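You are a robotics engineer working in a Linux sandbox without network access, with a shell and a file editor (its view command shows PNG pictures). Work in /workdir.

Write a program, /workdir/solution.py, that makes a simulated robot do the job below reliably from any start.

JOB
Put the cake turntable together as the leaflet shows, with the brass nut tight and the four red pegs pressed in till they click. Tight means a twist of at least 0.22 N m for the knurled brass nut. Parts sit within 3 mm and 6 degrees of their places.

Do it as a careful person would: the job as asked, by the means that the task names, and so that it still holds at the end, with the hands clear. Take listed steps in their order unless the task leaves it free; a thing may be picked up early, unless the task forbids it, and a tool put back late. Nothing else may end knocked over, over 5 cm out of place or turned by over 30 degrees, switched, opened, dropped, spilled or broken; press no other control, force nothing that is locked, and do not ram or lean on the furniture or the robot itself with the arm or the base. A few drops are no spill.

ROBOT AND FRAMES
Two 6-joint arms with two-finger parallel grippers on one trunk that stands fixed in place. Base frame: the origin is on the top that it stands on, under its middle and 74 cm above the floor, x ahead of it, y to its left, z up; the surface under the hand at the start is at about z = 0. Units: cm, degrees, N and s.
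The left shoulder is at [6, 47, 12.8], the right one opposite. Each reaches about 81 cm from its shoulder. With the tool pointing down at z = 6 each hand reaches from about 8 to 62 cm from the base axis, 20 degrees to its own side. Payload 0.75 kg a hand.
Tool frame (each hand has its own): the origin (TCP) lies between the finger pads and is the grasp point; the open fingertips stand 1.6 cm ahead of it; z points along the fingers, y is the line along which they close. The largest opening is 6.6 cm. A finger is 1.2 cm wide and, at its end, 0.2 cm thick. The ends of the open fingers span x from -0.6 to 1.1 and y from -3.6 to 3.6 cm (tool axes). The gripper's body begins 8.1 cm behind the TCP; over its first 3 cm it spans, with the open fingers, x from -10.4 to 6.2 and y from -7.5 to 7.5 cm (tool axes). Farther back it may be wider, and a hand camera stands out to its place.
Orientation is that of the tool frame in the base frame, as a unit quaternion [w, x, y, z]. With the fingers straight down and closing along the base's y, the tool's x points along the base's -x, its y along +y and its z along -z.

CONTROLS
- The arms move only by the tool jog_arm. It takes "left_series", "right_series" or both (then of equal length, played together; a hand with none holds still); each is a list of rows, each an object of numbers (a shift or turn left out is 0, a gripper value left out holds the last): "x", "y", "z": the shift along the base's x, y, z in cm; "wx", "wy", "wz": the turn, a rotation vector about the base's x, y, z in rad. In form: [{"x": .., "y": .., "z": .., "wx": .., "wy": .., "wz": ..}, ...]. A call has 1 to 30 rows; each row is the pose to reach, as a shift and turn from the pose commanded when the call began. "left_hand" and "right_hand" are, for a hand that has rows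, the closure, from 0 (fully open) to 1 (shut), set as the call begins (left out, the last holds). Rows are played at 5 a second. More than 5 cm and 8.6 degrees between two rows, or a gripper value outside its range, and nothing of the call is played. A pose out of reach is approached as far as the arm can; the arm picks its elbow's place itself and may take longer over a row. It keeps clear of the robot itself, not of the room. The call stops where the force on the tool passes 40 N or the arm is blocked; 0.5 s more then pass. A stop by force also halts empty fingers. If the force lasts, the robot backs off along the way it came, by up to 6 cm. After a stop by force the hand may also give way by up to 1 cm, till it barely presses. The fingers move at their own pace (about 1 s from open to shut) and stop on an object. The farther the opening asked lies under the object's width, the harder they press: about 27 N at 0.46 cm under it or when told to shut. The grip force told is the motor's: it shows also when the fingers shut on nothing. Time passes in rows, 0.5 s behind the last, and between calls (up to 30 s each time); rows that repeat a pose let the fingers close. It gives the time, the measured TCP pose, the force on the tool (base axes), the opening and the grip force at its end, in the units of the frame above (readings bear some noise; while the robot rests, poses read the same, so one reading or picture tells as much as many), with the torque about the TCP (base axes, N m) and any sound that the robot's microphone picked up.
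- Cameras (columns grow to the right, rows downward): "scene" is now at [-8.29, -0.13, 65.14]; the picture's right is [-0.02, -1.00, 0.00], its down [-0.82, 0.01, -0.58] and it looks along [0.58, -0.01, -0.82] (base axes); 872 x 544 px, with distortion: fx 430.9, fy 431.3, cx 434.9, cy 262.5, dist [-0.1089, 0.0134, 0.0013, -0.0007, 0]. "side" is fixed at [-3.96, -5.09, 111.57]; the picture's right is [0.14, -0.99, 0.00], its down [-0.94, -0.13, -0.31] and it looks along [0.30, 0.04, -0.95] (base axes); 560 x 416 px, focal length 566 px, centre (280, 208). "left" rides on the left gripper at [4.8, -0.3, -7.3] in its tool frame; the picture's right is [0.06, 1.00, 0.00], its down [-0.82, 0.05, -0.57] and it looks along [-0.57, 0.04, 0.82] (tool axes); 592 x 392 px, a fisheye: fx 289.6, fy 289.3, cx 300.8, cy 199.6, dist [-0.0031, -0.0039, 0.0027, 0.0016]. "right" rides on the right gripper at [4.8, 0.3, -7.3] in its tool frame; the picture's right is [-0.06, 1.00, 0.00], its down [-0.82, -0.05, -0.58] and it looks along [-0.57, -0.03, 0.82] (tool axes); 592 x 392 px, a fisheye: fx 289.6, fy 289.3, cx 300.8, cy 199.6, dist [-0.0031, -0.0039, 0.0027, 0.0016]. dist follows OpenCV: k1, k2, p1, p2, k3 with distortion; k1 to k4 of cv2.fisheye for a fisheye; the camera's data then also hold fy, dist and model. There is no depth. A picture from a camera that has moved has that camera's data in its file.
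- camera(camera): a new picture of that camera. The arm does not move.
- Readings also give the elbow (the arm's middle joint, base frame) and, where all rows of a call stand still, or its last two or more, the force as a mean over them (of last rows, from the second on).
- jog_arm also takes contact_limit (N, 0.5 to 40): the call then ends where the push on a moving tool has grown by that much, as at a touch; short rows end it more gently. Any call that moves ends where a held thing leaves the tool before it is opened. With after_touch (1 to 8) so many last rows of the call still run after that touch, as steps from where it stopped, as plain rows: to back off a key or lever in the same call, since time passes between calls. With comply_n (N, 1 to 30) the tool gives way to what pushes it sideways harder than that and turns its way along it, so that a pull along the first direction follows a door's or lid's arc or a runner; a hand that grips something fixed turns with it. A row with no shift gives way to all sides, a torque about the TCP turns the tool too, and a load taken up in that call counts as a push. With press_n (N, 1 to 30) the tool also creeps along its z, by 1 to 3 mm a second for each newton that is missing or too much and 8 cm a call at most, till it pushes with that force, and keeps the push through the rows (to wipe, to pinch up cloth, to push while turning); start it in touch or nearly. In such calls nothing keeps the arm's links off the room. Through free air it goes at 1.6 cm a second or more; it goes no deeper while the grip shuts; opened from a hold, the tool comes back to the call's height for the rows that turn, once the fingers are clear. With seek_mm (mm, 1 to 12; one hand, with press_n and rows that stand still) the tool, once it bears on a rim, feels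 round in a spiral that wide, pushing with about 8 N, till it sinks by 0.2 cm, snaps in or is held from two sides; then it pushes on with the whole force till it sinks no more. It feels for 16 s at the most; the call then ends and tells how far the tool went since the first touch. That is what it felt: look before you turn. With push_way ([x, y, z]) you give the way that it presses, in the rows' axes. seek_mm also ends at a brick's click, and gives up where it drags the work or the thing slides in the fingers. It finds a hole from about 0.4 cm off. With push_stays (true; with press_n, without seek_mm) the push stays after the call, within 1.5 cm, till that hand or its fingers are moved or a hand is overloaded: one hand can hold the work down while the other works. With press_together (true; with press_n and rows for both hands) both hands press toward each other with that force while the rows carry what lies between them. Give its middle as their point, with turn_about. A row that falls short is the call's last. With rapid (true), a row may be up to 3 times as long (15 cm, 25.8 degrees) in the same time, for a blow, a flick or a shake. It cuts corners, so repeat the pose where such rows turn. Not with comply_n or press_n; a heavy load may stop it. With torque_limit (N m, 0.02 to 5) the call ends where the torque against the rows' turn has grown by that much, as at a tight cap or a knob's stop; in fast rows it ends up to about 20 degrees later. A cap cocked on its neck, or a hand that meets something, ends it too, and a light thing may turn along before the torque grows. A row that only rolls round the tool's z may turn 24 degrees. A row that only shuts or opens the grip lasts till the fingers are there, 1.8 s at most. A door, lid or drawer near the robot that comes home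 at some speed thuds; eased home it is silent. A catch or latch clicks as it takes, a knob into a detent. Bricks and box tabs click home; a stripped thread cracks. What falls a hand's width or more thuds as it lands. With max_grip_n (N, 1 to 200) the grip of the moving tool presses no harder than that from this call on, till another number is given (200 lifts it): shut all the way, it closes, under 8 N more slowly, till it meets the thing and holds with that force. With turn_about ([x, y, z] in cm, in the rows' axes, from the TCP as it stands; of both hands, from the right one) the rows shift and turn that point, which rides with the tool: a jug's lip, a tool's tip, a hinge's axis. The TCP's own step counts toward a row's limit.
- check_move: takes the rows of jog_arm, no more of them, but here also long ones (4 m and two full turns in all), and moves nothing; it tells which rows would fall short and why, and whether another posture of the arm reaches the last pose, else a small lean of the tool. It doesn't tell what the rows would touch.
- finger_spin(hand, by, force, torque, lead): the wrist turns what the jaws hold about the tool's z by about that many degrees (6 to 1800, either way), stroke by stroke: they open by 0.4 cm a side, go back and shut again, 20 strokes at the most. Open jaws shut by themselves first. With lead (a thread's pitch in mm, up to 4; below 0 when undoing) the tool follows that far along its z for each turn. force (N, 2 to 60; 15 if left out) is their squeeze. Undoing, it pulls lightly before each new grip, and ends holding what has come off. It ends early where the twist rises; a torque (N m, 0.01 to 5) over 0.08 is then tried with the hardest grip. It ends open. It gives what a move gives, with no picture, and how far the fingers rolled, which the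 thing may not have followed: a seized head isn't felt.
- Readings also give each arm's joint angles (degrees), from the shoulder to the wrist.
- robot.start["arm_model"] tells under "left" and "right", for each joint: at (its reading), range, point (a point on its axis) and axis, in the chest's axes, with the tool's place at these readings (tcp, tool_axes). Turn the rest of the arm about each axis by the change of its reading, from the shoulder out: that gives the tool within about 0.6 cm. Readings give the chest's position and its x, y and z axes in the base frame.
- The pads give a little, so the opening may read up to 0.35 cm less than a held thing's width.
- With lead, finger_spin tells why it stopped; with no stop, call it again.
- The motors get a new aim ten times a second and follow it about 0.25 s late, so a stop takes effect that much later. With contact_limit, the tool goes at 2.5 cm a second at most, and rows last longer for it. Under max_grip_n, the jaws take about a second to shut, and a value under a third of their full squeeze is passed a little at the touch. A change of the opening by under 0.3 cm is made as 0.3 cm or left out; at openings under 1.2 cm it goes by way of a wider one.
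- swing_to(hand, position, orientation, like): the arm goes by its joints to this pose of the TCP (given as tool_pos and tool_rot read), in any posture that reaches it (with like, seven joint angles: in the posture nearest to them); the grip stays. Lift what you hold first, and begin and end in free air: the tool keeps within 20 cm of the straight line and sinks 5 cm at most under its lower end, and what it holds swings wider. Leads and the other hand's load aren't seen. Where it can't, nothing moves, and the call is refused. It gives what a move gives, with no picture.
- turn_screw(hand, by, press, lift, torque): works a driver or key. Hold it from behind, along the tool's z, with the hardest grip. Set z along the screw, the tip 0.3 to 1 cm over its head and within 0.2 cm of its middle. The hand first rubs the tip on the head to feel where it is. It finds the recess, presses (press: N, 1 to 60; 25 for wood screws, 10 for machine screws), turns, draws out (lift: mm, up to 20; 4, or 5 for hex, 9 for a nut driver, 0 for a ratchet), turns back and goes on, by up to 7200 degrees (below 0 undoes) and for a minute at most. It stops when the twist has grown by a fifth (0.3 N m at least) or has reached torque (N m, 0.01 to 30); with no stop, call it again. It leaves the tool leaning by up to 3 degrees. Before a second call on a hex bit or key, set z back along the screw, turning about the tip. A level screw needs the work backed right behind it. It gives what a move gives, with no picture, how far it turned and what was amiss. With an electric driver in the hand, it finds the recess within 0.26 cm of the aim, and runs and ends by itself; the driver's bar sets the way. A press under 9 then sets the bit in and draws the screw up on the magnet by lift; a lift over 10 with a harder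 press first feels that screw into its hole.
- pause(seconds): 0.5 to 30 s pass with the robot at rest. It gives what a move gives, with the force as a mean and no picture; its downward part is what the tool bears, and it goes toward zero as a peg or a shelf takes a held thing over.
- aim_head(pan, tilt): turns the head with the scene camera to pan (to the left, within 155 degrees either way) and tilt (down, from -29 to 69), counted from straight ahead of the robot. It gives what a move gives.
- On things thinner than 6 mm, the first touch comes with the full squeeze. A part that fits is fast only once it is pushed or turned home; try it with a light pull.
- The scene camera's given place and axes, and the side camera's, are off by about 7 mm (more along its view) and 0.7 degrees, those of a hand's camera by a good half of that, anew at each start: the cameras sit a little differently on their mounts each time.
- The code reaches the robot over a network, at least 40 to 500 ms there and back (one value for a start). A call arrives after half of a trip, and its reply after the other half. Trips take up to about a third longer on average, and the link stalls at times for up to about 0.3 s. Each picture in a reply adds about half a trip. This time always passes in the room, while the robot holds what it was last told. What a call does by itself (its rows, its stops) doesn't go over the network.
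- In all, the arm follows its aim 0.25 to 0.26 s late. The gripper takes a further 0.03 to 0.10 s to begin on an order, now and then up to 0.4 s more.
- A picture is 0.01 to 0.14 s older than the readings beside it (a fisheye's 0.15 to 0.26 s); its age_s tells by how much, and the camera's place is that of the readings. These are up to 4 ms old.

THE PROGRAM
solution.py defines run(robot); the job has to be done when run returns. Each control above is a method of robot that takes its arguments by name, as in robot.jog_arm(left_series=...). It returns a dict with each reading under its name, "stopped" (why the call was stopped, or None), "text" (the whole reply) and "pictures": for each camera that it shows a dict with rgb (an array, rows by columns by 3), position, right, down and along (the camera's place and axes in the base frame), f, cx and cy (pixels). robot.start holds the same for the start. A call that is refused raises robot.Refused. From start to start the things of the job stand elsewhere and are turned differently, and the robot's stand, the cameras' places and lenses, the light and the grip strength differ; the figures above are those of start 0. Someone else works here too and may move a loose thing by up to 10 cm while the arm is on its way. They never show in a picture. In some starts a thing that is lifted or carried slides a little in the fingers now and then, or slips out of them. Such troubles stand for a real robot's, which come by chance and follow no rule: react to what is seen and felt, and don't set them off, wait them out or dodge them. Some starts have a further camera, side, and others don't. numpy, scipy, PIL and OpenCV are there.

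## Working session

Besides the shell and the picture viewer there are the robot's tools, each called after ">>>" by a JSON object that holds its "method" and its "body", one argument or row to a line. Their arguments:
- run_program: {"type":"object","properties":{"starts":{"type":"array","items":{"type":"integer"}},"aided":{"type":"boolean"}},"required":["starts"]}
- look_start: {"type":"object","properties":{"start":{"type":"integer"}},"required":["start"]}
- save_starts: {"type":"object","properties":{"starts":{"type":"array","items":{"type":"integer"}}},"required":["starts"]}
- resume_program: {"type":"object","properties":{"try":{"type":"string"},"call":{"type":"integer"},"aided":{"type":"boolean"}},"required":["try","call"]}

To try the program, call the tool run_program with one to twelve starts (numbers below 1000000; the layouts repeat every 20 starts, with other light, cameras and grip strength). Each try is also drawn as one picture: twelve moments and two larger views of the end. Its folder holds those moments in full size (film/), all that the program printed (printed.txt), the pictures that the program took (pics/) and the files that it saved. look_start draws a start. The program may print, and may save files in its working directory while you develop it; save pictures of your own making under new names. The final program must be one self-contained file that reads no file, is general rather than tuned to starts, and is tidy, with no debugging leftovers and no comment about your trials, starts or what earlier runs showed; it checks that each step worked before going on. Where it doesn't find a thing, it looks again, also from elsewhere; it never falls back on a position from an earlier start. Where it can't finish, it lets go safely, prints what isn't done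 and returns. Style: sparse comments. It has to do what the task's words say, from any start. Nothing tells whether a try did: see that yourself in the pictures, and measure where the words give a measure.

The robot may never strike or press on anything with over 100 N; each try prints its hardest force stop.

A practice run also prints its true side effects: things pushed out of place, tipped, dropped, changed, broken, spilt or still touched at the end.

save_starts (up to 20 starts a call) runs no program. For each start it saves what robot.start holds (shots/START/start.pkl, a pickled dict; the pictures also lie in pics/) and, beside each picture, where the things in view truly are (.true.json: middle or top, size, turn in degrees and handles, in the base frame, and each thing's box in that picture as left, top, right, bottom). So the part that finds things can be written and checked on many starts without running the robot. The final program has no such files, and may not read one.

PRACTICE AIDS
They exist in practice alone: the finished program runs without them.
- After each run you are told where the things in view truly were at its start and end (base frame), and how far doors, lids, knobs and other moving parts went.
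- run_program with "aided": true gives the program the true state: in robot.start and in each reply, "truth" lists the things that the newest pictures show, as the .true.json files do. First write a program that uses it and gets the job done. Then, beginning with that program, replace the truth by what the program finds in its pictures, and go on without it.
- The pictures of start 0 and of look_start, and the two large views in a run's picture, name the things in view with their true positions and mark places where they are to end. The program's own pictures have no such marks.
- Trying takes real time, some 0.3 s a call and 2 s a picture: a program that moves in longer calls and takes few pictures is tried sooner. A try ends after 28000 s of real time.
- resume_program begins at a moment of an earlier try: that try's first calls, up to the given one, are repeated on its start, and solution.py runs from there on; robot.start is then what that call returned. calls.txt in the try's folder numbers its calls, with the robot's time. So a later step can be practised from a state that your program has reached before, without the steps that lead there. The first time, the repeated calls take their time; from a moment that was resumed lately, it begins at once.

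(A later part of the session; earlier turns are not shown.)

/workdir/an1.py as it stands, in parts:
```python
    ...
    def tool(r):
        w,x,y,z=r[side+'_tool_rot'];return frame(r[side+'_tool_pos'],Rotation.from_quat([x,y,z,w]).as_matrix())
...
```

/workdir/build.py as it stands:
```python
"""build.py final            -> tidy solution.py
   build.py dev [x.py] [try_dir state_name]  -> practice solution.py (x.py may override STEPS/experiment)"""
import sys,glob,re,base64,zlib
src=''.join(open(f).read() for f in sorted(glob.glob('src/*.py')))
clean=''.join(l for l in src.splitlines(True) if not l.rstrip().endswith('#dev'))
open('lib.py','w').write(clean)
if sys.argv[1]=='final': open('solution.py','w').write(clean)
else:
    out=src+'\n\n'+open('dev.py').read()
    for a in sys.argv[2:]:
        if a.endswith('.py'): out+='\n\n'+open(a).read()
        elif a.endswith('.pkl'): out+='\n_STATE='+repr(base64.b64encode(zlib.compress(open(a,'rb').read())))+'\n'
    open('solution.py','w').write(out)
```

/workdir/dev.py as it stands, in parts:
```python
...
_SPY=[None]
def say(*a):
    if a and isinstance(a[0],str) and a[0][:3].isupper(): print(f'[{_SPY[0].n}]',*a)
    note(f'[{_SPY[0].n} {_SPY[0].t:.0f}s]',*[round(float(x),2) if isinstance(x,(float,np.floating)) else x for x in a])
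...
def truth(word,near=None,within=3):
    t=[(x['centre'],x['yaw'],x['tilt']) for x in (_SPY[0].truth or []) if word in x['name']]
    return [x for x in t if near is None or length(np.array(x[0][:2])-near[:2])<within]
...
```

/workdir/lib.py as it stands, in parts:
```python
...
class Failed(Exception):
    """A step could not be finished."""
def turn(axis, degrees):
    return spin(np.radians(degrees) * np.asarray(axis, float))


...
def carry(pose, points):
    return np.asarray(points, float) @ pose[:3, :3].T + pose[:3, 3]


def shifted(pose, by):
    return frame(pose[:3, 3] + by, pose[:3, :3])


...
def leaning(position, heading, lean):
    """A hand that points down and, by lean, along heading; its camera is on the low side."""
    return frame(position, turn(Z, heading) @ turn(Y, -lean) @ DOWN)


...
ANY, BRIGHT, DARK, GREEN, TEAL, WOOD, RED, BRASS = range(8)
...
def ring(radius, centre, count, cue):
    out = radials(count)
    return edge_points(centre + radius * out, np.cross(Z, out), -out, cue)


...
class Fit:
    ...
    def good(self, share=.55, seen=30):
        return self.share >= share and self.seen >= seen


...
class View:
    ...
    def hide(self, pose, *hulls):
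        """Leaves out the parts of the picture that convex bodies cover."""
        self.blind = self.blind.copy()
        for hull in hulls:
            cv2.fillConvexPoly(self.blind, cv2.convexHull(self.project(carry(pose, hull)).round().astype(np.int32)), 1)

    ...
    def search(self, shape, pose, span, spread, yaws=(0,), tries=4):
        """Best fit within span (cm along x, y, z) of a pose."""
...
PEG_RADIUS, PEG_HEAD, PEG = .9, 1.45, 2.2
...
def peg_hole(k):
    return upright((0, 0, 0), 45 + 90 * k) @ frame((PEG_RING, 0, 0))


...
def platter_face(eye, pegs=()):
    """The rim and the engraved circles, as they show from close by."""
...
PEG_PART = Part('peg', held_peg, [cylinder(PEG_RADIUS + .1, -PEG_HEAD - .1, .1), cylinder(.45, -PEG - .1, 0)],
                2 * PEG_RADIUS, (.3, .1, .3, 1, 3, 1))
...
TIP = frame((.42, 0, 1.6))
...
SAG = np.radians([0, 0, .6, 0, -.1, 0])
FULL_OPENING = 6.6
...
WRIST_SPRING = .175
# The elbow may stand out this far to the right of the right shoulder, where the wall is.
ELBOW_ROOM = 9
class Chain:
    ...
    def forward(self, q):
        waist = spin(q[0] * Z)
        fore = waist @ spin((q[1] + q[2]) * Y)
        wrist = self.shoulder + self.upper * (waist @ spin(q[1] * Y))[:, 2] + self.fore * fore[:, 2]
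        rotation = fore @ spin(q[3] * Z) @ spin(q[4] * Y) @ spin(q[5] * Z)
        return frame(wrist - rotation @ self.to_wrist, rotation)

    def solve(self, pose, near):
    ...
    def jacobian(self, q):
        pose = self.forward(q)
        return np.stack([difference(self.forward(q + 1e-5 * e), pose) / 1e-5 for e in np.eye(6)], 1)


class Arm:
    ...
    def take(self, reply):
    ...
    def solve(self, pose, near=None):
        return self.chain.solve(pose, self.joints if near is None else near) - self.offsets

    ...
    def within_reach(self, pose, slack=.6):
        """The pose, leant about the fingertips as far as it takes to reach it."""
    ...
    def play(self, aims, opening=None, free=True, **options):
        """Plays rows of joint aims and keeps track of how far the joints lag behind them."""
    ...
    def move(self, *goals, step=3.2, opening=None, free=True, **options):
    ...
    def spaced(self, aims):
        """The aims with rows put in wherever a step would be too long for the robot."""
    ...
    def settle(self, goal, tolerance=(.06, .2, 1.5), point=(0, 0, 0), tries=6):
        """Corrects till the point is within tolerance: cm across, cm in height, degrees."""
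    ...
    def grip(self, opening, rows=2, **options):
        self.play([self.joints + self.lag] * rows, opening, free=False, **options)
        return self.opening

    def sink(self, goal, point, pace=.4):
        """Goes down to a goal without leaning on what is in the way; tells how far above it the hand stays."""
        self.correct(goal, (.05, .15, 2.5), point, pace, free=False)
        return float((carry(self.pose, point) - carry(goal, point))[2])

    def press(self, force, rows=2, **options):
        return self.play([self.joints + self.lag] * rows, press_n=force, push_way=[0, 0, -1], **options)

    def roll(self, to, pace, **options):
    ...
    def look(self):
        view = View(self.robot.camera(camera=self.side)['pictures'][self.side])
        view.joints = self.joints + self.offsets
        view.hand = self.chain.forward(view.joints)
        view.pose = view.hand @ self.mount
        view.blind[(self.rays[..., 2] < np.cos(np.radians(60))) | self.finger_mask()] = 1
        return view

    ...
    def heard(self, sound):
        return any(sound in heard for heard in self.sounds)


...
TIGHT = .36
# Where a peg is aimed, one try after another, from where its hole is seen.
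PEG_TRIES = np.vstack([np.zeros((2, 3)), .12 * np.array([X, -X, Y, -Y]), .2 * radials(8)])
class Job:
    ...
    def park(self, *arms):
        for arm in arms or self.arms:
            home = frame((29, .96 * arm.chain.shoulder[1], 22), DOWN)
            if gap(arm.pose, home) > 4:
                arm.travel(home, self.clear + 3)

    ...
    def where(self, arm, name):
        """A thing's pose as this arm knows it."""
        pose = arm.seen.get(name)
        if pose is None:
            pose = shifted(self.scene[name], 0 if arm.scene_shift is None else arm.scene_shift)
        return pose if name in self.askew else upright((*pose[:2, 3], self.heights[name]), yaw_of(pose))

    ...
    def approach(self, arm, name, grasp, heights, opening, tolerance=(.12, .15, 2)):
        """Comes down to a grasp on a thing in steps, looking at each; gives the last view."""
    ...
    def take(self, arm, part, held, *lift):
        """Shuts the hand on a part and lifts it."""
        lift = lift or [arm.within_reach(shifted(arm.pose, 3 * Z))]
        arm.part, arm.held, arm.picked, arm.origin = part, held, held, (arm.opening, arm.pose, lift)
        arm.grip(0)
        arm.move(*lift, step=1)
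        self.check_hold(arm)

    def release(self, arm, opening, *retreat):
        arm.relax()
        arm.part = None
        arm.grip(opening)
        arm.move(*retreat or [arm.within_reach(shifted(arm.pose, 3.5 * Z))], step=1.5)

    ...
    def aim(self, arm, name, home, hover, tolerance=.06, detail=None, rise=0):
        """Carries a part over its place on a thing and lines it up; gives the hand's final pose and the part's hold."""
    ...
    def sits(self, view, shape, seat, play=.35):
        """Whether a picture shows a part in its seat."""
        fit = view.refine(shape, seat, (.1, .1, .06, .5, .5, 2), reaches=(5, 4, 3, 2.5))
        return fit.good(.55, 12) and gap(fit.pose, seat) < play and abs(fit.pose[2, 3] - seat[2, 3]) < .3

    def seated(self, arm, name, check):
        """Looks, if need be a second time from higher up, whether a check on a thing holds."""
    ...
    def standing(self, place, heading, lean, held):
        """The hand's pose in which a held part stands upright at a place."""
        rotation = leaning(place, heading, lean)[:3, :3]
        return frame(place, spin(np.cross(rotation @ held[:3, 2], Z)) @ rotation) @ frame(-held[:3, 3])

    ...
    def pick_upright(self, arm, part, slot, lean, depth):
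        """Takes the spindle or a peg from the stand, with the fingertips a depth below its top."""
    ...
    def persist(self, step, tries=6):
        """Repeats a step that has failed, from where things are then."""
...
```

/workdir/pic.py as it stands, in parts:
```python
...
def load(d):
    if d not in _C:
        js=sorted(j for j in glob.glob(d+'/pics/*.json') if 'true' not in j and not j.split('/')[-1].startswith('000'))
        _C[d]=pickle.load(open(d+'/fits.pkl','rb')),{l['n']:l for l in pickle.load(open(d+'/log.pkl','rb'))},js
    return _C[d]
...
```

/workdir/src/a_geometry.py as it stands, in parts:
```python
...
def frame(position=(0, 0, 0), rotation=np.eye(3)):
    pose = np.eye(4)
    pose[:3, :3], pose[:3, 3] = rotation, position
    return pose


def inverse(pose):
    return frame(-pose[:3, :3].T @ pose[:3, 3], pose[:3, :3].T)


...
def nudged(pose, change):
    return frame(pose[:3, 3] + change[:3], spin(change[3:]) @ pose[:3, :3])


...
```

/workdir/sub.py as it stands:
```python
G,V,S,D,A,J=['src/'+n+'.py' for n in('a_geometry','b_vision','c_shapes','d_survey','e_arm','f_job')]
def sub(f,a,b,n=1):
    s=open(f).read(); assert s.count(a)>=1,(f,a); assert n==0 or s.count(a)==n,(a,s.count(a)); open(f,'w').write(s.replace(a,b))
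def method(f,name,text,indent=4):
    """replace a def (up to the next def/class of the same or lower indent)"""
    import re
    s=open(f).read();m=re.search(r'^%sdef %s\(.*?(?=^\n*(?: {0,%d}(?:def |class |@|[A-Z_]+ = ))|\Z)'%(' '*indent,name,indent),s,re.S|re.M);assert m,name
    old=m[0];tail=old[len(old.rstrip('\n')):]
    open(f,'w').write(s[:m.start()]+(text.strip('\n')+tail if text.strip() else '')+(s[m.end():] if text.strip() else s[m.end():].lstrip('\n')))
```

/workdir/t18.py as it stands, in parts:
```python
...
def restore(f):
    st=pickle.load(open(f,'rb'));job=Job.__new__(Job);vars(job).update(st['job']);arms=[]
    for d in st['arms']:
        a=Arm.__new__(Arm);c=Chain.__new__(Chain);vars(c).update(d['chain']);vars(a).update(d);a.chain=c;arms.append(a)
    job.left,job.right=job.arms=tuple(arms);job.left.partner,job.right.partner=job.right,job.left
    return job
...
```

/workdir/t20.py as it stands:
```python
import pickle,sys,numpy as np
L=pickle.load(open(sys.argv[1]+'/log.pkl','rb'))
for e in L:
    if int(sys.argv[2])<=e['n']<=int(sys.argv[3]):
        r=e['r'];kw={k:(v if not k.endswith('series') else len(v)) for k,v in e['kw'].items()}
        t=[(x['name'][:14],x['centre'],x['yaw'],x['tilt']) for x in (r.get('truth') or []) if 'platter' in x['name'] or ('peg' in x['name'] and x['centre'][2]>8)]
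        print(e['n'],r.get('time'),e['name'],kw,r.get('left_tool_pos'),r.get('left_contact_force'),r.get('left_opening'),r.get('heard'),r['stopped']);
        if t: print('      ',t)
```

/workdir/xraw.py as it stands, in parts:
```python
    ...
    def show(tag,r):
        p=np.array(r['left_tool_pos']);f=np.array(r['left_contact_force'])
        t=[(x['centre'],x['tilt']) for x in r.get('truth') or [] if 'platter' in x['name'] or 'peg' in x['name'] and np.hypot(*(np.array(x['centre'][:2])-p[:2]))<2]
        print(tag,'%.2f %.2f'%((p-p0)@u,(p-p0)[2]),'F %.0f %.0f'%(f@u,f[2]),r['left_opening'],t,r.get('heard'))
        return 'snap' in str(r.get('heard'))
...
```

>>> {"method": "resume_program", "body": {
  "try": "033_start136",
  "call": 392,
  "aided": true
}}

```text
start 136: the program ran to its end; ended at 595 s after 14 calls; force stops 0; side effects: tt platter is still touched; tt peg1 is still touched; picture: runs/036_start136/film.png
truly, at the start (base frame, cm): turntable base middle [37.2, 3.0, 5.7], turned -90.0 degrees; roller middle [20.0, -4.0, 3.5], turned 0.0 degrees; roller middle [20.0, -8.7, 3.5], turned 0.0 degrees; roller middle [20.0, -13.4, 3.5], turned 0.0 degrees; roller middle [20.0, -18.1, 3.5], turned 0.0 degrees; roller middle [20.0, -22.8, 3.5], turned 0.0 degrees; roller middle [20.0, -27.5, 3.5], turned 0.0 degrees; roller middle [20.0, -32.2, 3.5], turned 0.0 degrees; roller middle [20.0, -36.9, 3.5], turned 0.0 degrees; roller cover middle [37.4, -27.0, 2.1], turned -80.0 degrees; steel spindle middle [19.2, 17.8, 3.7], turned -90.0 degrees; turntable platter middle [36.4, 33.0, 2.7], turned -90.0 degrees; knurled brass nut middle [20.4, 8.5, 2.0], turned -90.0 degrees; stop peg middle [19.2, 36.2, 3.4], turned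 -90.0 degrees; stop peg middle [19.2, 31.6, 3.4], turned -90.0 degrees; stop peg middle [19.2, 27.0, 3.4], turned -90.0 degrees
truly, at the end (base frame, cm): turntable base middle [37.1, 3.1, 5.7], turned -90.0 degrees; roller middle [31.8, -2.1, 7.1], turned 44.0 degrees; roller middle [42.1, -2.1, 7.1], turned -46.0 degrees; roller middle [37.0, -4.2, 7.1], turned -91.0 degrees; roller cover middle [37.1, 3.0, 8.1], turned -48.0 degrees; steel spindle middle [37.1, 3.0, 9.3], turned -83.0 degrees; turntable platter middle [37.2, 2.9, 9.9], turned -89.0 degrees; stop peg middle [41.7, 7.7, 11.7], turned -78.0 degrees; stop peg middle [32.5, 7.4, 11.7], turned -95.0 degrees; stop peg middle [19.2, 27.0, 3.4], turned -90.0 degrees; stop peg middle [19.2, 22.4, 3.4], turned -90.0 degrees; grey work board middle [32.2, 3.0, 1.9], turned -90.0 degrees; turntable leaflet middle [58.9, 3.0, 13.3], turned -90.0 degrees
press 12 0 0 0.19 -0.19 F -3 14 1.65 [([37.2, 2.9, 9.9], 0), ([32.6, 7.5, 11.9], 6)] None
press 16 0 0 0.31 -0.31 F -4 20 1.65 [([37.2, 2.9, 9.9], 0), ([32.7, 7.5, 11.9], 10)] None
press 20 0 0 0.37 -0.35 F -5 22 1.65 [([37.2, 2.9, 9.9], 0), ([32.7, 7.4, 11.8], 12)] None
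press 23 0 0 0.44 -0.64 F -9 28 1.65 [([37.2, 2.9, 9.9], 0), ([32.6, 7.4, 11.7], 10)] None
up 0.47 -0.62 F -11 5 1.65 [([37.2, 2.9, 9.9], 0), ([32.6, 7.5, 11.8], 11)] None
open 0.53 -0.61 F -7 4 3.33 [([37.1, 2.9, 9.9], 0), ([32.3, 7.3, 11.8], 9)] None
up 0.51 -0.61 F 4 3 3.33 [([37.1, 2.9, 9.9], 0), ([32.3, 7.2, 11.8], 9)] None
shut 0.46 -0.63 F 3 4 1.65 [([37.1, 3.0, 9.9], 0), ([32.4, 7.4, 11.8], 8)] None
press 12 0 12 0.46 -0.65 F 4 15 1.65 [([37.2, 2.9, 9.9], 0), ([32.5, 7.4, 11.8], 7)] None
press 16 0 12 0.46 -0.66 F 2 20 1.65 [([37.2, 2.9, 9.9], 0), ([32.5, 7.4, 11.7], 7)] None
press 20 0 12 0.46 -0.66 F -1 24 1.65 [([37.2, 2.9, 9.9], 0), ([32.5, 7.4, 11.7], 6)] None
press 23 0 12 0.47 -0.67 F -3 28 1.65 [([37.2, 2.9, 9.9], 0), ([32.5, 7.4, 11.7], 6)] None
```

```bash
cd /workdir; python3 t20.py runs/033_start136 358 366 | cut -c1-200; python3 t20.py runs/033_start105 386 396 | cut -c1-200;  python3 - <<'E'
import pickle
L=pickle.load(open('runs/033_start136/log.pkl','rb'))
for e in L:
    if e['n'] in (360,396,397,398,399): print(e['n'],[{k:round(v,2) for k,v in r.items()} for r in e['kw']['left_series'][-1:]],[l for l in e['r']['text'].split('\n') if not l.startswith(('right','chest','head'))][:12] if e['n']==396 else '')
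E
```

```text
358 535.0 jog_arm {'left_series': 2} [41.81, 8.02, 14.38] [7.4, -7.1, -0.5] 1.65 None None
       [('turntable plat', [37.1, 3.2, 9.9], -89.0, 0), ('stop peg', [41.8, 7.9, 12.9], -82.0, 1)]
359 536.7 jog_arm {'left_series': 5} [41.77, 8.1, 13.75] [7.5, -9.4, 3.1] 1.65 None None
       [('turntable plat', [37.2, 3.2, 9.9], -89.0, 0), ('stop peg', [41.8, 7.9, 12.3], -82.0, 2)]
360 538.3 jog_arm {'press_n': 12, 'push_way': [0, 0, -1], 'left_series': 5} [41.92, 7.91, 13.48] [5.2, -5.4, 11.6] 1.65 None None
       [('turntable plat', [37.2, 3.1, 9.9], -91.0, 0), ('stop peg', [42.0, 7.7, 12.0], -82.0, 4)]
361 539.9 jog_arm {'press_n': 16, 'push_way': [0, 0, -1], 'left_series': 5} [41.99, 7.72, 13.1] [4.3, -4.3, 14.2] 1.65 snap None
       [('turntable plat', [37.2, 3.0, 9.9], -92.0, 0), ('stop peg', [42.0, 7.6, 11.6], -82.0, 4)]
362 540.7 jog_arm {'left_series': 1} [42.0, 7.69, 13.09] [-0.4, -0.6, 16.1] 1.65 None None
       [('turntable plat', [37.2, 3.0, 9.9], -93.0, 0), ('stop peg', [42.0, 7.5, 11.6], -82.0, 5)]
363 541.5 jog_arm {'left_series': 1} [42.02, 7.69, 13.09] [-1.2, 0.0, 17.4] 1.65 None None
       [('turntable plat', [37.2, 3.0, 9.9], -93.0, 0), ('stop peg', [42.1, 7.5, 11.6], -82.0, 5)]
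364 542.7 jog_arm {'left_series': 2, 'left_hand': 0.5} [42.5, 8.18, 12.99] [-3.0, 4.5, 13.3] 3.25 None None
       [('turntable plat', [37.2, 3.0, 9.9], -92.0, 0), ('stop peg', [42.0, 7.5, 11.6], -82.0, 3)]
365 544.4 jog_arm {'left_series': 5} [41.94, 8.31, 14.34] [-1.6, 3.0, -4.3] 3.25 None None
       [('turntable plat', [37.1, 3.0, 9.9], -91.0, 0), ('stop peg', [41.8, 7.7, 11.7], -80.0, 3)]
366 None camera {'camera': 'left'} None None None None None
       [('turntable plat', [37.1, 3.0, 9.9], -91.0, 0), ('stop peg', [41.8, 7.7, 11.7], -80.0, 3)]
386 590.0 jog_arm {'left_series': 2} [43.82, 11.75, 14.58] [6.2, -5.5, 1.0] 1.61 None None
       [('turntable plat', [40.3, 6.0, 9.9], -78.0, 0), ('stop peg', [43.9, 11.5, 12.9], -88.0, 1)]
387 591.9 jog_arm {'left_series': 6} [43.81, 11.56, 13.96] [7.5, -7.0, 5.1] 1.61 None None
       [('turntable plat', [40.3, 6.0, 9.9], -79.0, 0), ('stop peg', [44.0, 11.3, 12.3], -89.0, 3)]
388 593.6 jog_arm {'press_n': 12, 'push_way': [0, 0, -1], 'left_series': 5} [44.09, 11.33, 13.97] [7.9, -5.4, 11.8] 1.61 None None
       [('turntable plat', [40.4, 5.9, 9.9], -82.0, 0), ('stop peg', [44.3, 11.0, 12.3], -89.0, 5)]
389 595.2 jog_arm {'press_n': 16, 'push_way': [0, 0, -1], 'left_series': 5} [44.15, 11.29, 13.92] [3.3, -2.0, 17.3] 1.61 None None
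       [('turntable plat', [40.4, 5.9, 9.9], -83.0, 0), ('stop peg', [44.4, 11.0, 12.3], -89.0, 6)]
390 596.1 jog_arm {'left_series': 1} [44.19, 11.27, 13.9] [1.8, 0.0, 18.7] 1.61 None None
       [('turntable plat', [40.5, 5.9, 9.9], -83.0, 0), ('stop peg', [44.4, 10.9, 12.3], -89.0, 6)]
391 597.0 jog_arm {'left_series': 1} [44.24, 11.24, 13.92] [1.6, -0.4, 17.5] 1.61 None None
       [('turntable plat', [40.5, 5.8, 9.9], -83.0, 0), ('stop peg', [44.4, 10.9, 12.3], -89.0, 6)]
392 598.0 jog_arm {'left_series': 2} [43.94, 11.48, 13.97] [-6.4, 5.8, 1.1] 1.61 None None
       [('turntable plat', [40.4, 5.9, 9.9], -80.0, 0), ('stop peg', [44.1, 11.2, 12.3], -89.0, 5)]
393 599.6 jog_arm {'left_series': 5, 'left_hand': 1.0} [43.93, 11.48, 13.98] [-5.7, 5.8, 0.6] 1.61 None None
       [('turntable plat', [40.4, 5.9, 9.9], -80.0, 0), ('stop peg', [44.1, 11.2, 12.3], -89.0, 4)]
394 600.5 jog_arm {'left_series': 1} [43.77, 11.84, 14.21] [-8.2, 7.1, -2.9] 1.61 None None
       [('turntable plat', [40.4, 5.9, 9.9], -78.0, 0), ('stop peg', [43.8, 11.7, 12.5], -87.0, 2)]
395 None camera {'camera': 'left'} None None None None None
       [('turntable plat', [40.4, 5.9, 9.9], -78.0, 0), ('stop peg', [43.8, 11.7, 12.5], -87.0, 2)]
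396 602.1 jog_arm {'left_series': 2} [43.89, 11.74, 15.33] [9.1, -8.8, 1.6] 1.61 None None
       [('turntable plat', [40.4, 5.9, 9.9], -78.0, 0), ('stop peg', [44.0, 11.5, 13.6], -88.0, 1)]
360 [{'x': 0.0, 'y': 0.0, 'z': 0.0, 'wx': 0.0, 'wy': 0.0, 'wz': 0.0}] 
396 [{'x': 0.0, 'y': 0.0, 'z': 0.0, 'wx': 0.0, 'wy': 0.0, 'wz': 0.0}] ['time: 582.2', 'left_tool_pos: [32.79, 7.42, 13.03]', 'left_tool_rot: [0.173, 0.487, 0.853, -0.081]', 'left_contact_force: [-4.1, 5.3, 25.2]', 'left_mean force: [-3.71, 4.92, 23.54]', 'left_wrist_torque: [0.37, 0.22, 0.0]', 'left_opening: 1.65', 'left_grasp_force: 25.9', 'left_joint angles: [56.1, 11.6, 0.0, 96.8, -0.7, 49.8, -3.0]', 'left_elbow: [12.61, 37.21, 41.0]', "left joints allow a turn about the tool's z of: [170.0, -170.0]"]
397 [{'x': 0.01, 'y': -0.1, 'z': 0.51, 'wx': -0.01, 'wy': -0.01, 'wz': 0.0}] 
398 [{'x': -0.01, 'y': -0.01, 'z': 0.0, 'wx': -0.0, 'wy': 0.0, 'wz': 0.0}] 
399 [{'x': 0.12, 'y': -0.17, 'z': 2.73, 'wx': -0.03, 'wy': -0.02, 'wz': 0.0}] 
```

```bash
cd /workdir; cat > t22.py <<'E'
import pickle,sys,glob
from t18 import *
for d in ('runs/033_start136','runs/033_start105','runs/033_start151','runs/033_start132'):
    job=restore(sorted(glob.glob(d+'/s*.pkl'))[0]);L=pickle.load(open(d+'/log.pkl','rb'))
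    for arm in job.arms:
        s=arm.side;c=arm.chain;cmd=None;q=np.radians([0,0,0,0,90,0]);D=[];W=[]
        for e in L:
            r=e['r']
            if e['name']!='jog_arm': continue
            w,x,y,z=r[s+'_tool_rot'];tool=frame(r[s+'_tool_pos'],Rotation.from_quat([x,y,z,w]).as_matrix())
            q=c.solve(tool@TIP,q)
            if s+'_series' not in e['kw']: continue
            if r['stopped'] or 'press_n' in e['kw']: break
            row=e['kw'][s+'_series'][-1];ch=np.array([row[k] for k in('x','y','z','wx','wy','wz')])
            if cmd is None: cmd=c.forward(arm.joints+arm.lag)@inverse(TIP)
            cmd=nudged(cmd,ch)
            qa=c.solve(cmd@TIP,q);Jq=c.jacobian(q);Jq[:3]+=np.cross(Jq[3:].T,(tool-tool@TIP)[:3,3]).T
            wr=np.r_[np.array(r[s+'_contact_force'])/100,r[s+'_wrist_torque']]
            D.append(np.degrees(qa-q));W.append(Jq.T@wr)
        D,W=np.array(D),np.array(W);out=[]
        for i in range(6):
            A=np.c_[W[:,i],np.ones(len(W))];k,*_=np.linalg.lstsq(A,D[:,i],rcond=None);out.append(f'{k[0]:6.3f} {k[1]:5.2f} ±{np.std(D[:,i]-A@k):.2f}/{np.std(D[:,i]):.2f}')
        print(d[-3:],s[0],len(D),' | '.join(out))
E
python3 t22.py
```

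```text
136 l 90 -0.139 -0.11 ±0.23/0.24 | -0.228 -0.67 ±0.85/0.98 | -0.136 -0.45 ±0.65/0.72 | -0.687  0.21 ±0.58/0.59 |  0.094 -0.66 ±0.60/0.62 | -3.410 -0.18 ±0.41/0.43
136 r 116 -0.067  0.29 ±0.17/0.17 | -0.275 -0.15 ±0.74/0.84 | -0.132 -0.57 ±0.60/0.65 |  0.169 -0.51 ±0.25/0.26 |  0.037 -0.29 ±0.59/0.59 | -2.226  0.46 ±0.40/0.41
105 l 113 -0.355 -0.07 ±0.28/0.39 | -0.216 -0.60 ±0.85/0.95 | -0.179 -0.67 ±0.60/0.76 | -0.648  0.24 ±0.50/0.52 |  0.068 -0.42 ±0.67/0.68 | -5.364 -0.11 ±0.42/0.52
105 r 94 -0.258  0.23 ±0.24/0.26 | -0.152 -0.38 ±0.75/0.80 | -0.110 -0.92 ±0.84/0.88 | -0.101 -0.43 ±0.25/0.25 | -0.091 -0.34 ±0.82/0.83 |  0.953  0.29 ±0.32/0.33
151 l 101 -0.238 -0.10 ±0.28/0.31 | -0.225 -0.70 ±0.90/0.98 | -0.195 -0.56 ±0.71/0.87 | -0.191  0.25 ±0.62/0.62 |  0.065 -0.58 ±0.76/0.77 | -3.774 -0.10 ±0.46/0.51
151 r 87 -0.114  0.16 ±0.22/0.23 | -0.366 -0.61 ±0.80/0.92 | -0.092 -0.69 ±0.62/0.63 | -0.521 -0.30 ±0.26/0.27 | -0.099 -0.41 ±0.62/0.63 | -0.743  0.20 ±0.38/0.38
132 l 99 -0.135 -0.11 ±0.24/0.25 | -0.246 -0.52 ±0.85/0.97 | -0.188 -0.75 ±0.53/0.70 | -0.302  0.18 ±0.49/0.49 |  0.061 -0.43 ±0.58/0.59 | -5.193 -0.00 ±0.36/0.46
132 r 89 -0.191  0.26 ±0.22/0.23 | -0.256 -0.56 ±0.74/0.88 | -0.105 -0.79 ±0.67/0.71 | -0.115 -0.52 ±0.29/0.29 | -0.088 -0.26 ±0.61/0.62 | -2.040  0.39 ±0.43/0.44
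```

```bash
cd /workdir; sed -n 175,248p src/c_shapes.py; grep -n "def search" -A32 src/b_vision.py; grep -n "def hunt" -A14 src/b_vision.py
```

```text
def platter_rim(eye):
    rim = ring(PLATTER_RADIUS, 0, 110, BRIGHT)
    rim[facing(rim, eye), 2] = -SLAB
    return np.vstack([rim, ring(.664, 0, 20, DARK)])


def platter_marks(eye, pegs=()):
    """The peg holes and the pegs in them, which alone show how the platter is turned."""
    seats = [peg_hole(k) @ frame(PEG_HEAD * Z) for k in pegs]
    return np.vstack([ring(.4, peg_hole(k)[:3, 3], 16, DARK) for k in range(4) if k not in pegs]
                     + [moved(peg_shape(carry(inverse(seat), eye)), seat)[::3] for seat in seats])


def platter_shape(eye, pegs=()):
    return np.vstack([platter_rim(eye), platter_marks(eye, pegs)])


def platter_face(eye, pegs=()):
    """The rim and the engraved circles, as they show from close by."""
    circles = [ring(radius + s * .056, 0, int(6 * radius), cue) for radius in CIRCLES for s, cue in ((1, DARK), (-1, BRIGHT))]
    edges = np.vstack([platter_rim(eye)] + circles)
    for k in pegs:
        edges = unhidden(edges, eye, PEG_RADIUS + .1, -.1, PEG_HEAD + .1, peg_hole(k))
    return edges


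def finger_shape(opening):
    """Silhouette of both fingers, in a frame between their tips."""
    parts = []
    for s in SIDES:
        near, far = np.array([.5, s * (opening / 2 - .03), 0]), np.array([-.49, s * (opening / 2 - .03), 0])
        back, out = np.array([-.367, s * .104, -1]), np.array([.194, s * .457, -1])
        parts += [line(near - .08 * X, far + .08 * X, 14, s * Y, ANY),
                  line(far + .1 * back, far + 3 * back, 16, s * Y, ANY),
                  line(near + s * .17 * Y + .2 * out, near + s * .17 * Y + 2.5 * out, 16, -X, ANY)]
    edges = np.vstack(parts)
    edges[:, 9] = DARK
    return edges


def hand_hulls(opening):
    """Corner points of convex pieces of the hand, in the fingertips' frame."""
    hulls = []
    for s in SIDES:
        rows = [(0, .5, -.5, .25), (3.5, 1.2, -1.8, 1.9), (4, 2, -2, 4.2), (9.7, 2.4, -3, 4.2)]
        corners = [[(x, s * (opening / 2 + y), -back) for x in (near, far) for y in (0, out)] for back, near, far, out in rows]
        hulls += [np.vstack(corners[:2]), np.vstack(corners[2:])]
    for xs, y in (((5.8, -10.8), 2.5), ((2.6, -3.4), 7.5)):
        hulls.append(np.array(list(itertools.product(xs, (y, -y), (-9.7, -14)))))
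    return hulls


def hand_points(opening):
    """Points all over the hand, and along its camera's view of the fingertips."""
    return np.vstack([(hull[:, None] * share + hull * (1 - share)).reshape(-1, 3)
                      for hull in hand_hulls(opening) for share in (.5, .75)] + [np.linspace((4.4, 0, -8.9), (2.3, 0, -1), 8)])


class Part:
    """A part: its outline, convex pieces that cover it, its width in a grip, how it can shift there."""

    def __init__(self, name, shape, hulls, width, shift=(.15, .1, .12, 1, 1.5, 1)):
        self.name, self.shape, self.hulls, self.width, self.shift = name, shape, hulls, width, shift


ROLLER_PART = Part('roller', roller_shape, [carry(AXLE_ALONG_X, cylinder(*size)) for size in ((1.75, -.85, .85), (.38, -1.6, 1.6))],
                   1.4, (.4, .15, .3, 2, .1, 2))
NUT_PART = Part('nut', nut_shape, [cylinder(.5, -NUT - .1, .1) + 1.88 * way for way in radials(24)], 2 * NUT_RADIUS, (.4, .15, .3, .5, .8, .5))
SPINDLE_PART = Part('spindle', held_spindle, [cylinder(SPINDLE_RADIUS + .1, -SPINDLE - .1, .1)], 2 * SPINDLE_RADIUS)
PEG_PART = Part('peg', held_peg, [cylinder(PEG_RADIUS + .1, -PEG_HEAD - .1, .1), cylinder(.45, -PEG - .1, 0)],
                2 * PEG_RADIUS, (.3, .1, .3, 1, 3, 1))
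COVER_PART = Part('cover', lambda eye: cover_shape(eye, ANY), [], 2 * HUB_RADIUS)
PLATTER_PART = Part('platter', platter_shape, [], .95)
207:    def search(self, shape, pose, span, spread, yaws=(0,), tries=4):
208-        """Best fit within span (cm along x, y, z) of a pose."""
209-        distance = length(pose[:3, 3] - self.pose[:3, 3])
210-        step = max(2.5 * distance / self.focal[0], np.sqrt(span[0] * span[1]) / 14)
211-        blur = step * self.focal[0] / distance
212-        axes = [np.arange(-(s // d), s // d + 1) * d for s, d in zip(span, (step, step, 2.5 * step))]
213-        shifts = np.stack(np.meshgrid(*axes), -1).reshape(-1, 3)
214-        soft = cv2.GaussianBlur(self.log, (0, 0), .4 * blur)
215-        options = []
216-        for yaw in yaws:
217-            start = frame(pose[:3, 3], turn(Z, yaw) @ pose[:3, :3])
218-            points, _, normals, cues = self.edges(shape, start)
219-            chosen = np.random.default_rng(0).permutation(len(points))[:140]
220-            pixels = self.project(points[chosen] + shifts[:, None])
221-            across = .7 * blur * normals[chosen]
222-            change = sample(soft, pixels + across) - sample(soft, pixels - across)
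223-            strength = np.einsum('gnc,nc->gn', change, CUES[cues[chosen]])
224-            strength = np.where(cues[chosen] == ANY, .6 * abs(strength), strength)
225-            seen = sample(self.blind, pixels) < .1
226-            scores = (np.clip(strength, -.1, .25) * seen).sum(1) / (seen.sum(1) + 12)
227-            options += [(scores[k], shifted(start, shifts[k])) for k in np.argsort(-scores)[:40]]
228-        starts = []
229-        for _, start in sorted(options, key=lambda option: -option[0]):
230-            if len(starts) < tries and all(length(difference(start, s) * [1, 1, .4, 0, 0, 6]) > 2.2 * step for s in starts):
231-                starts.append(start)
232-        reaches = (max(6, 1.8 * blur), max(5, blur), 4, 3, 2.5)
233-        return best_of(self.refine(shape, start, spread, pose, reaches) for start in starts)
234-
235-    def hunt(self, shape, pose, span, yaws=(0,)):
236-        """Best fit of a thing that may lie at any tilt near a pose."""
237-        fits = []
238-        for tilt in [np.eye(3)] + [turn(axis, angle) for angle in (10, 25) for axis in radials(6)]:
239-            start = frame(pose[:3, 3], tilt @ pose[:3, :3])
235:    def hunt(self, shape, pose, span, yaws=(0,)):
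236-        """Best fit of a thing that may lie at any tilt near a pose."""
237-        fits = []
238-        for tilt in [np.eye(3)] + [turn(axis, angle) for angle in (10, 25) for axis in radials(6)]:
239-            start = frame(pose[:3, 3], tilt @ pose[:3, :3])
240-            fits.append(self.search(shape, start, span, (3, 3, 3, 8, 8, 3 + np.ptp(yaws)), yaws, tries=2))
241-            if fits[-1].good(.85):
242-                break
243-        return best_of(fits)
244-
245-    def peaks(self, cue, z, kernel, count=3, scale=3):
246-        """Places at a height where a colour cue best matches a kernel, a function of x and y."""
247-        xs, ys = np.arange(2, 66, 1 / scale), np.arange(-58, 62, 1 / scale)
248-        pixels = self.project(np.stack(np.broadcast_arrays(xs[:, None], ys, z), -1))
249-        near = np.arange(-24 * scale, 24 * scale + 1) / scale
```

```bash
cd /workdir; cat > /tmp/e.py <<'E'
from sub import *
sub(A,'''    def press(self, force, rows=2, **options):
        return self.play([self.joints + self.lag] * rows, press_n=force, push_way=[0, 0, -1], **options)
''','''    def press(self, force, rows=2, way=-Z, **options):
        return self.play([self.joints + self.lag] * rows, press_n=force, push_way=way.tolist(), **options)

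    def unload(self, way):
        """Takes back a hard push, which has left the aim far beyond the hand."""
        for _ in range(3):
            if self.force[2] > 7:
                back = self.solve(shifted(self.pose, -way * (self.force[2] - 4) / ARM_SPRING))
                self.play(self.spaced([back + self.lag]), free=False)
        self.lag = -SAG
''')
sub(A,'''# The elbow may stand''','''# N for each cm that the aim lies below a hand that bears on something.
ARM_SPRING = 12
# The elbow may stand''')
method(J,'fit_peg','''
    def press_peg(self, arm, point):
        """Presses till the click. The push slants inward, because the arm yields outward and would tip the peg."""
        way = turn(Z, arm.heading(arm.pose[:3, 3])) @ turn(Y, SLANT) @ -Z
        touch = carry(arm.pose, point)[2]
        for force in (12, 16, 20, 23):
            arm.press(force, 5, way)
            say('press', force, touch - carry(arm.pose, point)[2], arm.force)  #dev
            on_rim = arm.part and force > 12 and touch - carry(arm.pose, point)[2] < .15
            if arm.heard('snap') or on_rim:
                break
        arm.unload(way)

    def draw_peg(self, arm, k, point):
        """Lifts a peg that has not clicked; one that takes the platter along is set down again."""
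        pose = arm.pose
        arm.move(shifted(pose, 1.2 * Z), step=.6)
        arm.settle(shifted(pose, 1.2 * Z), (.3, .2, 3), tries=2)
        view = arm.look()
        view.hide(view.hand @ arm.held, *PEG_PART.hulls)
        fit = view.search(lambda eye: platter_face(eye, self.in_platter), self.where(arm, 'platter'), (.6, .6, 1), (1, 1, 1, 4, 4, 1))
        hole = carry(fit.pose, peg_hole(k)[:3, 3])
        say('drawn', carry(arm.pose, point) - hole, (arm.pose - pose)[:3, 3], show(fit.pose), fit.share, truth('platter'), truth('peg', hole, 2))  #dev
        if fit.good(.6) and carry(arm.pose, point)[2] > hole[2] + .1 and not arm.heard('snap'):
            raise Failed('the peg did not go in')
        arm.sink(pose, point)

    def push_peg(self, arm, k, heading, lean):
        """Presses on a peg that sticks in its hole with the edge of the shut fingertips."""
        self.approach(arm, 'platter', lambda platter: leaning(carry(platter @ peg_hole(k), (PEG_HEAD + .8) * Z), heading, lean) @ frame(-.4 * X),
                      (2, 0), FULL_OPENING, (.15, .25, 2))
        arm.grip(0)
        arm.sink(shifted(arm.pose, -.8 * Z), np.zeros(3), .25)
        self.press_peg(arm, np.zeros(3))
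        arm.move(arm.within_reach(shifted(arm.pose, 3.5 * Z)), step=1.5)
        arm.grip(FULL_OPENING)

    def fit_peg(self):
        arm, k, slot = self.left, len(self.in_platter), max(self.in_stand)
        self.park(self.right)
        hole = (self.where(arm, 'platter') @ peg_hole(k))[:3, 3]
        heading = arm.heading(hole)
        lean = self.lean(arm, hole + 4 * Z, heading, 20)
        if not arm.part:
            self.pick_upright(arm, PEG_PART, slot, lean, .95)
        aside = turn(Z, heading) @ PEG_TRIES[self.misses]

        def home(platter, held):
            return self.standing(carry(platter @ peg_hole(k), PEG_HEAD * Z) + aside, heading, lean, held)

        goal, arm.held = self.aim(arm, 'platter', home, PEG - PEG_HEAD + .3, .04, lambda eye: ring(.4, peg_hole(k)[:3, 3], 28, DARK), .8)
        point = carry(arm.held, -PEG * Z)
        arm.sounds.clear()
        arm.sink(shifted(goal, .1 * Z), point, .25)
        say('sunk', carry(goal, point) - carry(arm.pose, point), arm.force)  #dev
        self.press_peg(arm, point)
        if not arm.heard('snap'):
            self.draw_peg(arm, k, point)
        self.in_stand.discard(slot)
        self.in_platter.add(k)
        self.release(arm, 3.3)
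        for _ in range(3):
            if not arm.heard('snap'):
                self.push_peg(arm, k, heading, lean)
        seen = self.seated(arm, 'platter', lambda view, platter: self.sits(view, peg_shape, platter @ peg_hole(k) @ frame(PEG_HEAD * Z)))
        if not (seen and arm.heard('snap')):
            self.doubts.append(f'peg {k + 1} was not ' + ('heard to click' if seen else 'seen in its hole'))
        say(truth('peg', hole, 2), truth('platter'), truth('base'))  #dev
''')
sub(J,'''# Where a peg is aimed''','''SLANT = 12
# Where a peg is aimed''')
E
PYTHONPATH=. python3 /tmp/e.py; cat > x6.py <<'E'
SLANT=0
def experiment(job):
    job.persist(job.fit_peg,4)
E
python3 -c "
from lib import *
print(turn(Z,-45)@turn(Y,12)@-Z)"; ls runs/033_start136/s03[3-9]*; python3 build.py dev x6.py runs/033_start136/s0366_fit_peg.pkl
```

```text
[-0.14701577  0.14701577 -0.9781476 ]
runs/033_start136/s0339_fit_peg.pkl
runs/033_start136/s0366_fit_peg.pkl
```

>>> {"method": "resume_program", "body": {
  "try": "033_start136",
  "call": 366,
  "aided": true
}}

```text
start 136: the program ran to its end; ended at 577 s after 25 calls; force stops 0; side effects: none; picture: runs/037_start136/film.png
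truly, at the start (base frame, cm): turntable base middle [37.2, 3.0, 5.7], turned -90.0 degrees; roller middle [20.0, -4.0, 3.5], turned 0.0 degrees; roller middle [20.0, -8.7, 3.5], turned 0.0 degrees; roller middle [20.0, -13.4, 3.5], turned 0.0 degrees; roller middle [20.0, -18.1, 3.5], turned 0.0 degrees; roller middle [20.0, -22.8, 3.5], turned 0.0 degrees; roller middle [20.0, -27.5, 3.5], turned 0.0 degrees; roller middle [20.0, -32.2, 3.5], turned 0.0 degrees; roller middle [20.0, -36.9, 3.5], turned 0.0 degrees; roller cover middle [37.4, -27.0, 2.1], turned -80.0 degrees; steel spindle middle [19.2, 17.8, 3.7], turned -90.0 degrees; turntable platter middle [36.4, 33.0, 2.7], turned -90.0 degrees; knurled brass nut middle [20.4, 8.5, 2.0], turned -90.0 degrees; stop peg middle [19.2, 36.2, 3.4], turned -90.0 degrees; stop peg middle [19.2, 31.6, 3.4], turned -90.0 degrees; stop peg middle [19.2, 27.0, 3.4], turned -90.0 degrees
truly, at the end (base frame, cm): turntable base middle [37.1, 3.1, 5.7], turned -90.0 degrees; roller middle [42.4, 8.2, 7.1], turned 44.0 degrees; roller middle [37.2, 10.3, 7.1], turned 90.0 degrees; roller middle [44.5, 3.0, 7.1], turned -1.0 degrees; roller middle [31.9, 8.4, 7.1], turned -46.0 degrees; roller middle [31.8, -2.1, 7.1], turned 44.0 degrees; roller middle [42.1, -2.1, 7.1], turned -46.0 degrees; roller middle [37.0, -4.2, 7.1], turned -91.0 degrees; roller middle [29.7, 3.2, 7.1], turned -1.0 degrees; roller cover middle [37.1, 3.1, 8.1], turned -48.0 degrees; steel spindle middle [37.1, 3.1, 9.3], turned -84.0 degrees; turntable platter middle [37.0, 3.1, 9.9], turned -90.0 degrees; knurled brass nut middle [37.1, 3.1, 9.4], turned -85.0 degrees; stop peg middle [41.6, 7.8, 11.6], turned -79.0 degrees; stop peg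 middle [32.3, 7.7, 11.6], turned -90.0 degrees; stop peg middle [19.2, 27.0, 3.4], turned -90.0 degrees
```

```bash
cd /workdir; cut -c1-210 runs/037_start136/said.txt | awk '/sunk/{p=1} p'
```

```text
[384 569s] sunk [ 0.   -0.   -0.56] [ 5.6 -6.4  3. ]
[385 571s] press 12 0.31 [-0.7  0.6 13.3]
   # 386 jog_arm ['heard: snap']
[386 572s] press 16 0.66 [-1.8  2.7 15.4]
[391 577s] marks [ 0.   -0.03 -0.    0.   -0.    0.85] 36 1.0
[391 577s] left platter [37.53  2.51 11.38] rv[0.1 0.2 0.6] 270 0.77 [ 0.   1.  -1.6 -0.4 -0.1 -3.5]
[391 577s] sits [ 0.03 -0.07 -0.05 -0.01 -0.1  -0.  ] 54 1.0
[391 577s] [([32.3, 7.7, 11.6], -90.0, 1)] [([37.0, 3.1, 9.9], -90.0, 0)] [([37.1, 3.1, 5.7], -90.0, 0)]
```

```bash
cd /workdir; python3 - <<'E'
import pickle,numpy as np
F=pickle.load(open('runs/033_start136/fits.pkl','rb'))
h=[f for f in F if f['n']==387 and f['name']=='held'][0];p=[f for f in F if f['n']==387 and f['name']=='platter'][0]
held=np.linalg.inv(h['hand'])@h['poses'][0]
open('x6.py','w').write(f'''SLANT=0
def experiment(job):
    global SLANT
    arm=job.left;_SPY[0].n=392
    arm.take(job.robot.pause(seconds=.5));arm.part=PEG_PART;arm.held=arm.picked=np.array({held.round(4).tolist()})
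    arm.offsets=np.radians([0,.7,-1.4,-.2,-.2,-3.5]);arm.seen['platter']=np.array({p['poses'][0].round(4).tolist()})
    job.aim=lambda *a:(arm.pose,arm.held)
    def once(*a): del arm.sink
    arm.sink=once
    def pp(*a):
        global SLANT
        Job.press_peg(job,*a);SLANT=12;del job.aim;del job.press_peg
    job.press_peg=pp
    job.persist(job.fit_peg,4)
''')
E
python3 build.py dev x6.py runs/033_start136/s0366_fit_peg.pkl
```

```text
(no output)
```

>>> {"method": "resume_program", "body": {
  "try": "033_start136",
  "call": 392,
  "aided": true
}}

```text
start 136: the program ran to its end; ended at 577 s after 1 calls; force stops 0; side effects: tt peg1 is still touched; picture: runs/038_start136/film.png
truly, at the start (base frame, cm): turntable base middle [37.2, 3.0, 5.7], turned -90.0 degrees; roller middle [20.0, -4.0, 3.5], turned 0.0 degrees; roller middle [20.0, -8.7, 3.5], turned 0.0 degrees; roller middle [20.0, -13.4, 3.5], turned 0.0 degrees; roller middle [20.0, -18.1, 3.5], turned 0.0 degrees; roller middle [20.0, -22.8, 3.5], turned 0.0 degrees; roller middle [20.0, -27.5, 3.5], turned 0.0 degrees; roller middle [20.0, -32.2, 3.5], turned 0.0 degrees; roller middle [20.0, -36.9, 3.5], turned 0.0 degrees; roller cover middle [37.4, -27.0, 2.1], turned -80.0 degrees; steel spindle middle [19.2, 17.8, 3.7], turned -90.0 degrees; turntable platter middle [36.4, 33.0, 2.7], turned -90.0 degrees; knurled brass nut middle [20.4, 8.5, 2.0], turned -90.0 degrees; stop peg middle [19.2, 36.2, 3.4], turned -90.0 degrees; stop peg middle [19.2, 31.6, 3.4], turned -90.0 degrees; stop peg middle [19.2, 27.0, 3.4], turned -90.0 degrees
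truly, at the end (base frame, cm): turntable base middle [37.1, 3.1, 5.7], turned -90.0 degrees; roller middle [31.8, -2.1, 7.1], turned 45.0 degrees; roller middle [42.1, -2.1, 7.1], turned -46.0 degrees; roller middle [37.0, -4.2, 7.1], turned -91.0 degrees; roller cover middle [37.1, 3.1, 8.1], turned -48.0 degrees; steel spindle middle [37.1, 3.1, 9.3], turned -85.0 degrees; turntable platter middle [37.2, 2.9, 9.9], turned -91.0 degrees; stop peg middle [41.9, 7.6, 11.6], turned -80.0 degrees; stop peg middle [32.6, 7.7, 12.1], turned -90.0 degrees; stop peg middle [19.2, 27.0, 3.4], turned -90.0 degrees; stop peg middle [19.2, 22.4, 3.4], turned -90.0 degrees; grey work board middle [32.2, 3.0, 1.9], turned -90.0 degrees; turntable leaflet middle [58.9, 3.0, 13.3], turned -90.0 degrees
ile "solution.py", line 1929, in checkpoint
    _pk.dump(st,open(f's{_SPY[0].n:04d}_{name}.pkl','wb'));say('=====',name)
    ~~~~~~~~^^^^^^^^^^^^^^^^^^^^^^^^^^^^^^^^^^^^^^^^^^^^^^
AttributeError: Can't get local object 'experiment.<locals>.<lambda>'
```

```bash
cd /workdir; cut -c1-250 runs/038_start136/said.txt | awk '/sunk/{p=1} p'; python3 t20.py runs/038_start136 396 420 | cut -c1-170
```

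```text
(no output)
```

```bash
cd /workdir; sed -i 's/job.persist(job.fit_peg,4)/job.fit_peg()/' x6.py; python3 build.py dev x6.py runs/033_start136/s0366_fit_peg.pkl
```

```text
(no output)
```

>>> {"method": "resume_program", "body": {
  "try": "033_start136",
  "call": 392,
  "aided": true
}}

```text
start 136: the program ran to its end; ended at 611 s after 29 calls; force stops 0; side effects: none; picture: runs/039_start136/film.png
truly, at the start (base frame, cm): turntable base middle [37.2, 3.0, 5.7], turned -90.0 degrees; roller middle [20.0, -4.0, 3.5], turned 0.0 degrees; roller middle [20.0, -8.7, 3.5], turned 0.0 degrees; roller middle [20.0, -13.4, 3.5], turned 0.0 degrees; roller middle [20.0, -18.1, 3.5], turned 0.0 degrees; roller middle [20.0, -22.8, 3.5], turned 0.0 degrees; roller middle [20.0, -27.5, 3.5], turned 0.0 degrees; roller middle [20.0, -32.2, 3.5], turned 0.0 degrees; roller middle [20.0, -36.9, 3.5], turned 0.0 degrees; roller cover middle [37.4, -27.0, 2.1], turned -80.0 degrees; steel spindle middle [19.2, 17.8, 3.7], turned -90.0 degrees; turntable platter middle [36.4, 33.0, 2.7], turned -90.0 degrees; knurled brass nut middle [20.4, 8.5, 2.0], turned -90.0 degrees; stop peg middle [19.2, 36.2, 3.4], turned -90.0 degrees; stop peg middle [19.2, 31.6, 3.4], turned -90.0 degrees; stop peg middle [19.2, 27.0, 3.4], turned -90.0 degrees
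truly, at the end (base frame, cm): turntable base middle [37.1, 3.1, 5.7], turned -90.0 degrees; roller middle [31.8, -2.1, 7.1], turned 44.0 degrees; roller middle [42.1, -2.1, 7.1], turned -46.0 degrees; roller middle [37.0, -4.2, 7.1], turned -91.0 degrees; roller cover middle [37.1, 3.1, 8.1], turned -48.0 degrees; steel spindle middle [37.1, 3.0, 9.3], turned -87.0 degrees; turntable platter middle [37.2, 2.9, 9.9], turned -88.0 degrees; stop peg middle [41.7, 7.8, 11.7], turned -77.0 degrees; stop peg middle [32.4, 7.5, 11.6], turned -95.0 degrees; stop peg middle [19.2, 27.0, 3.4], turned -90.0 degrees; stop peg middle [19.2, 22.4, 3.4], turned -90.0 degrees; grey work board middle [32.2, 3.0, 1.9], turned -90.0 degrees; turntable leaflet middle [58.9, 3.0, 13.3], turned -90.0 degrees
```

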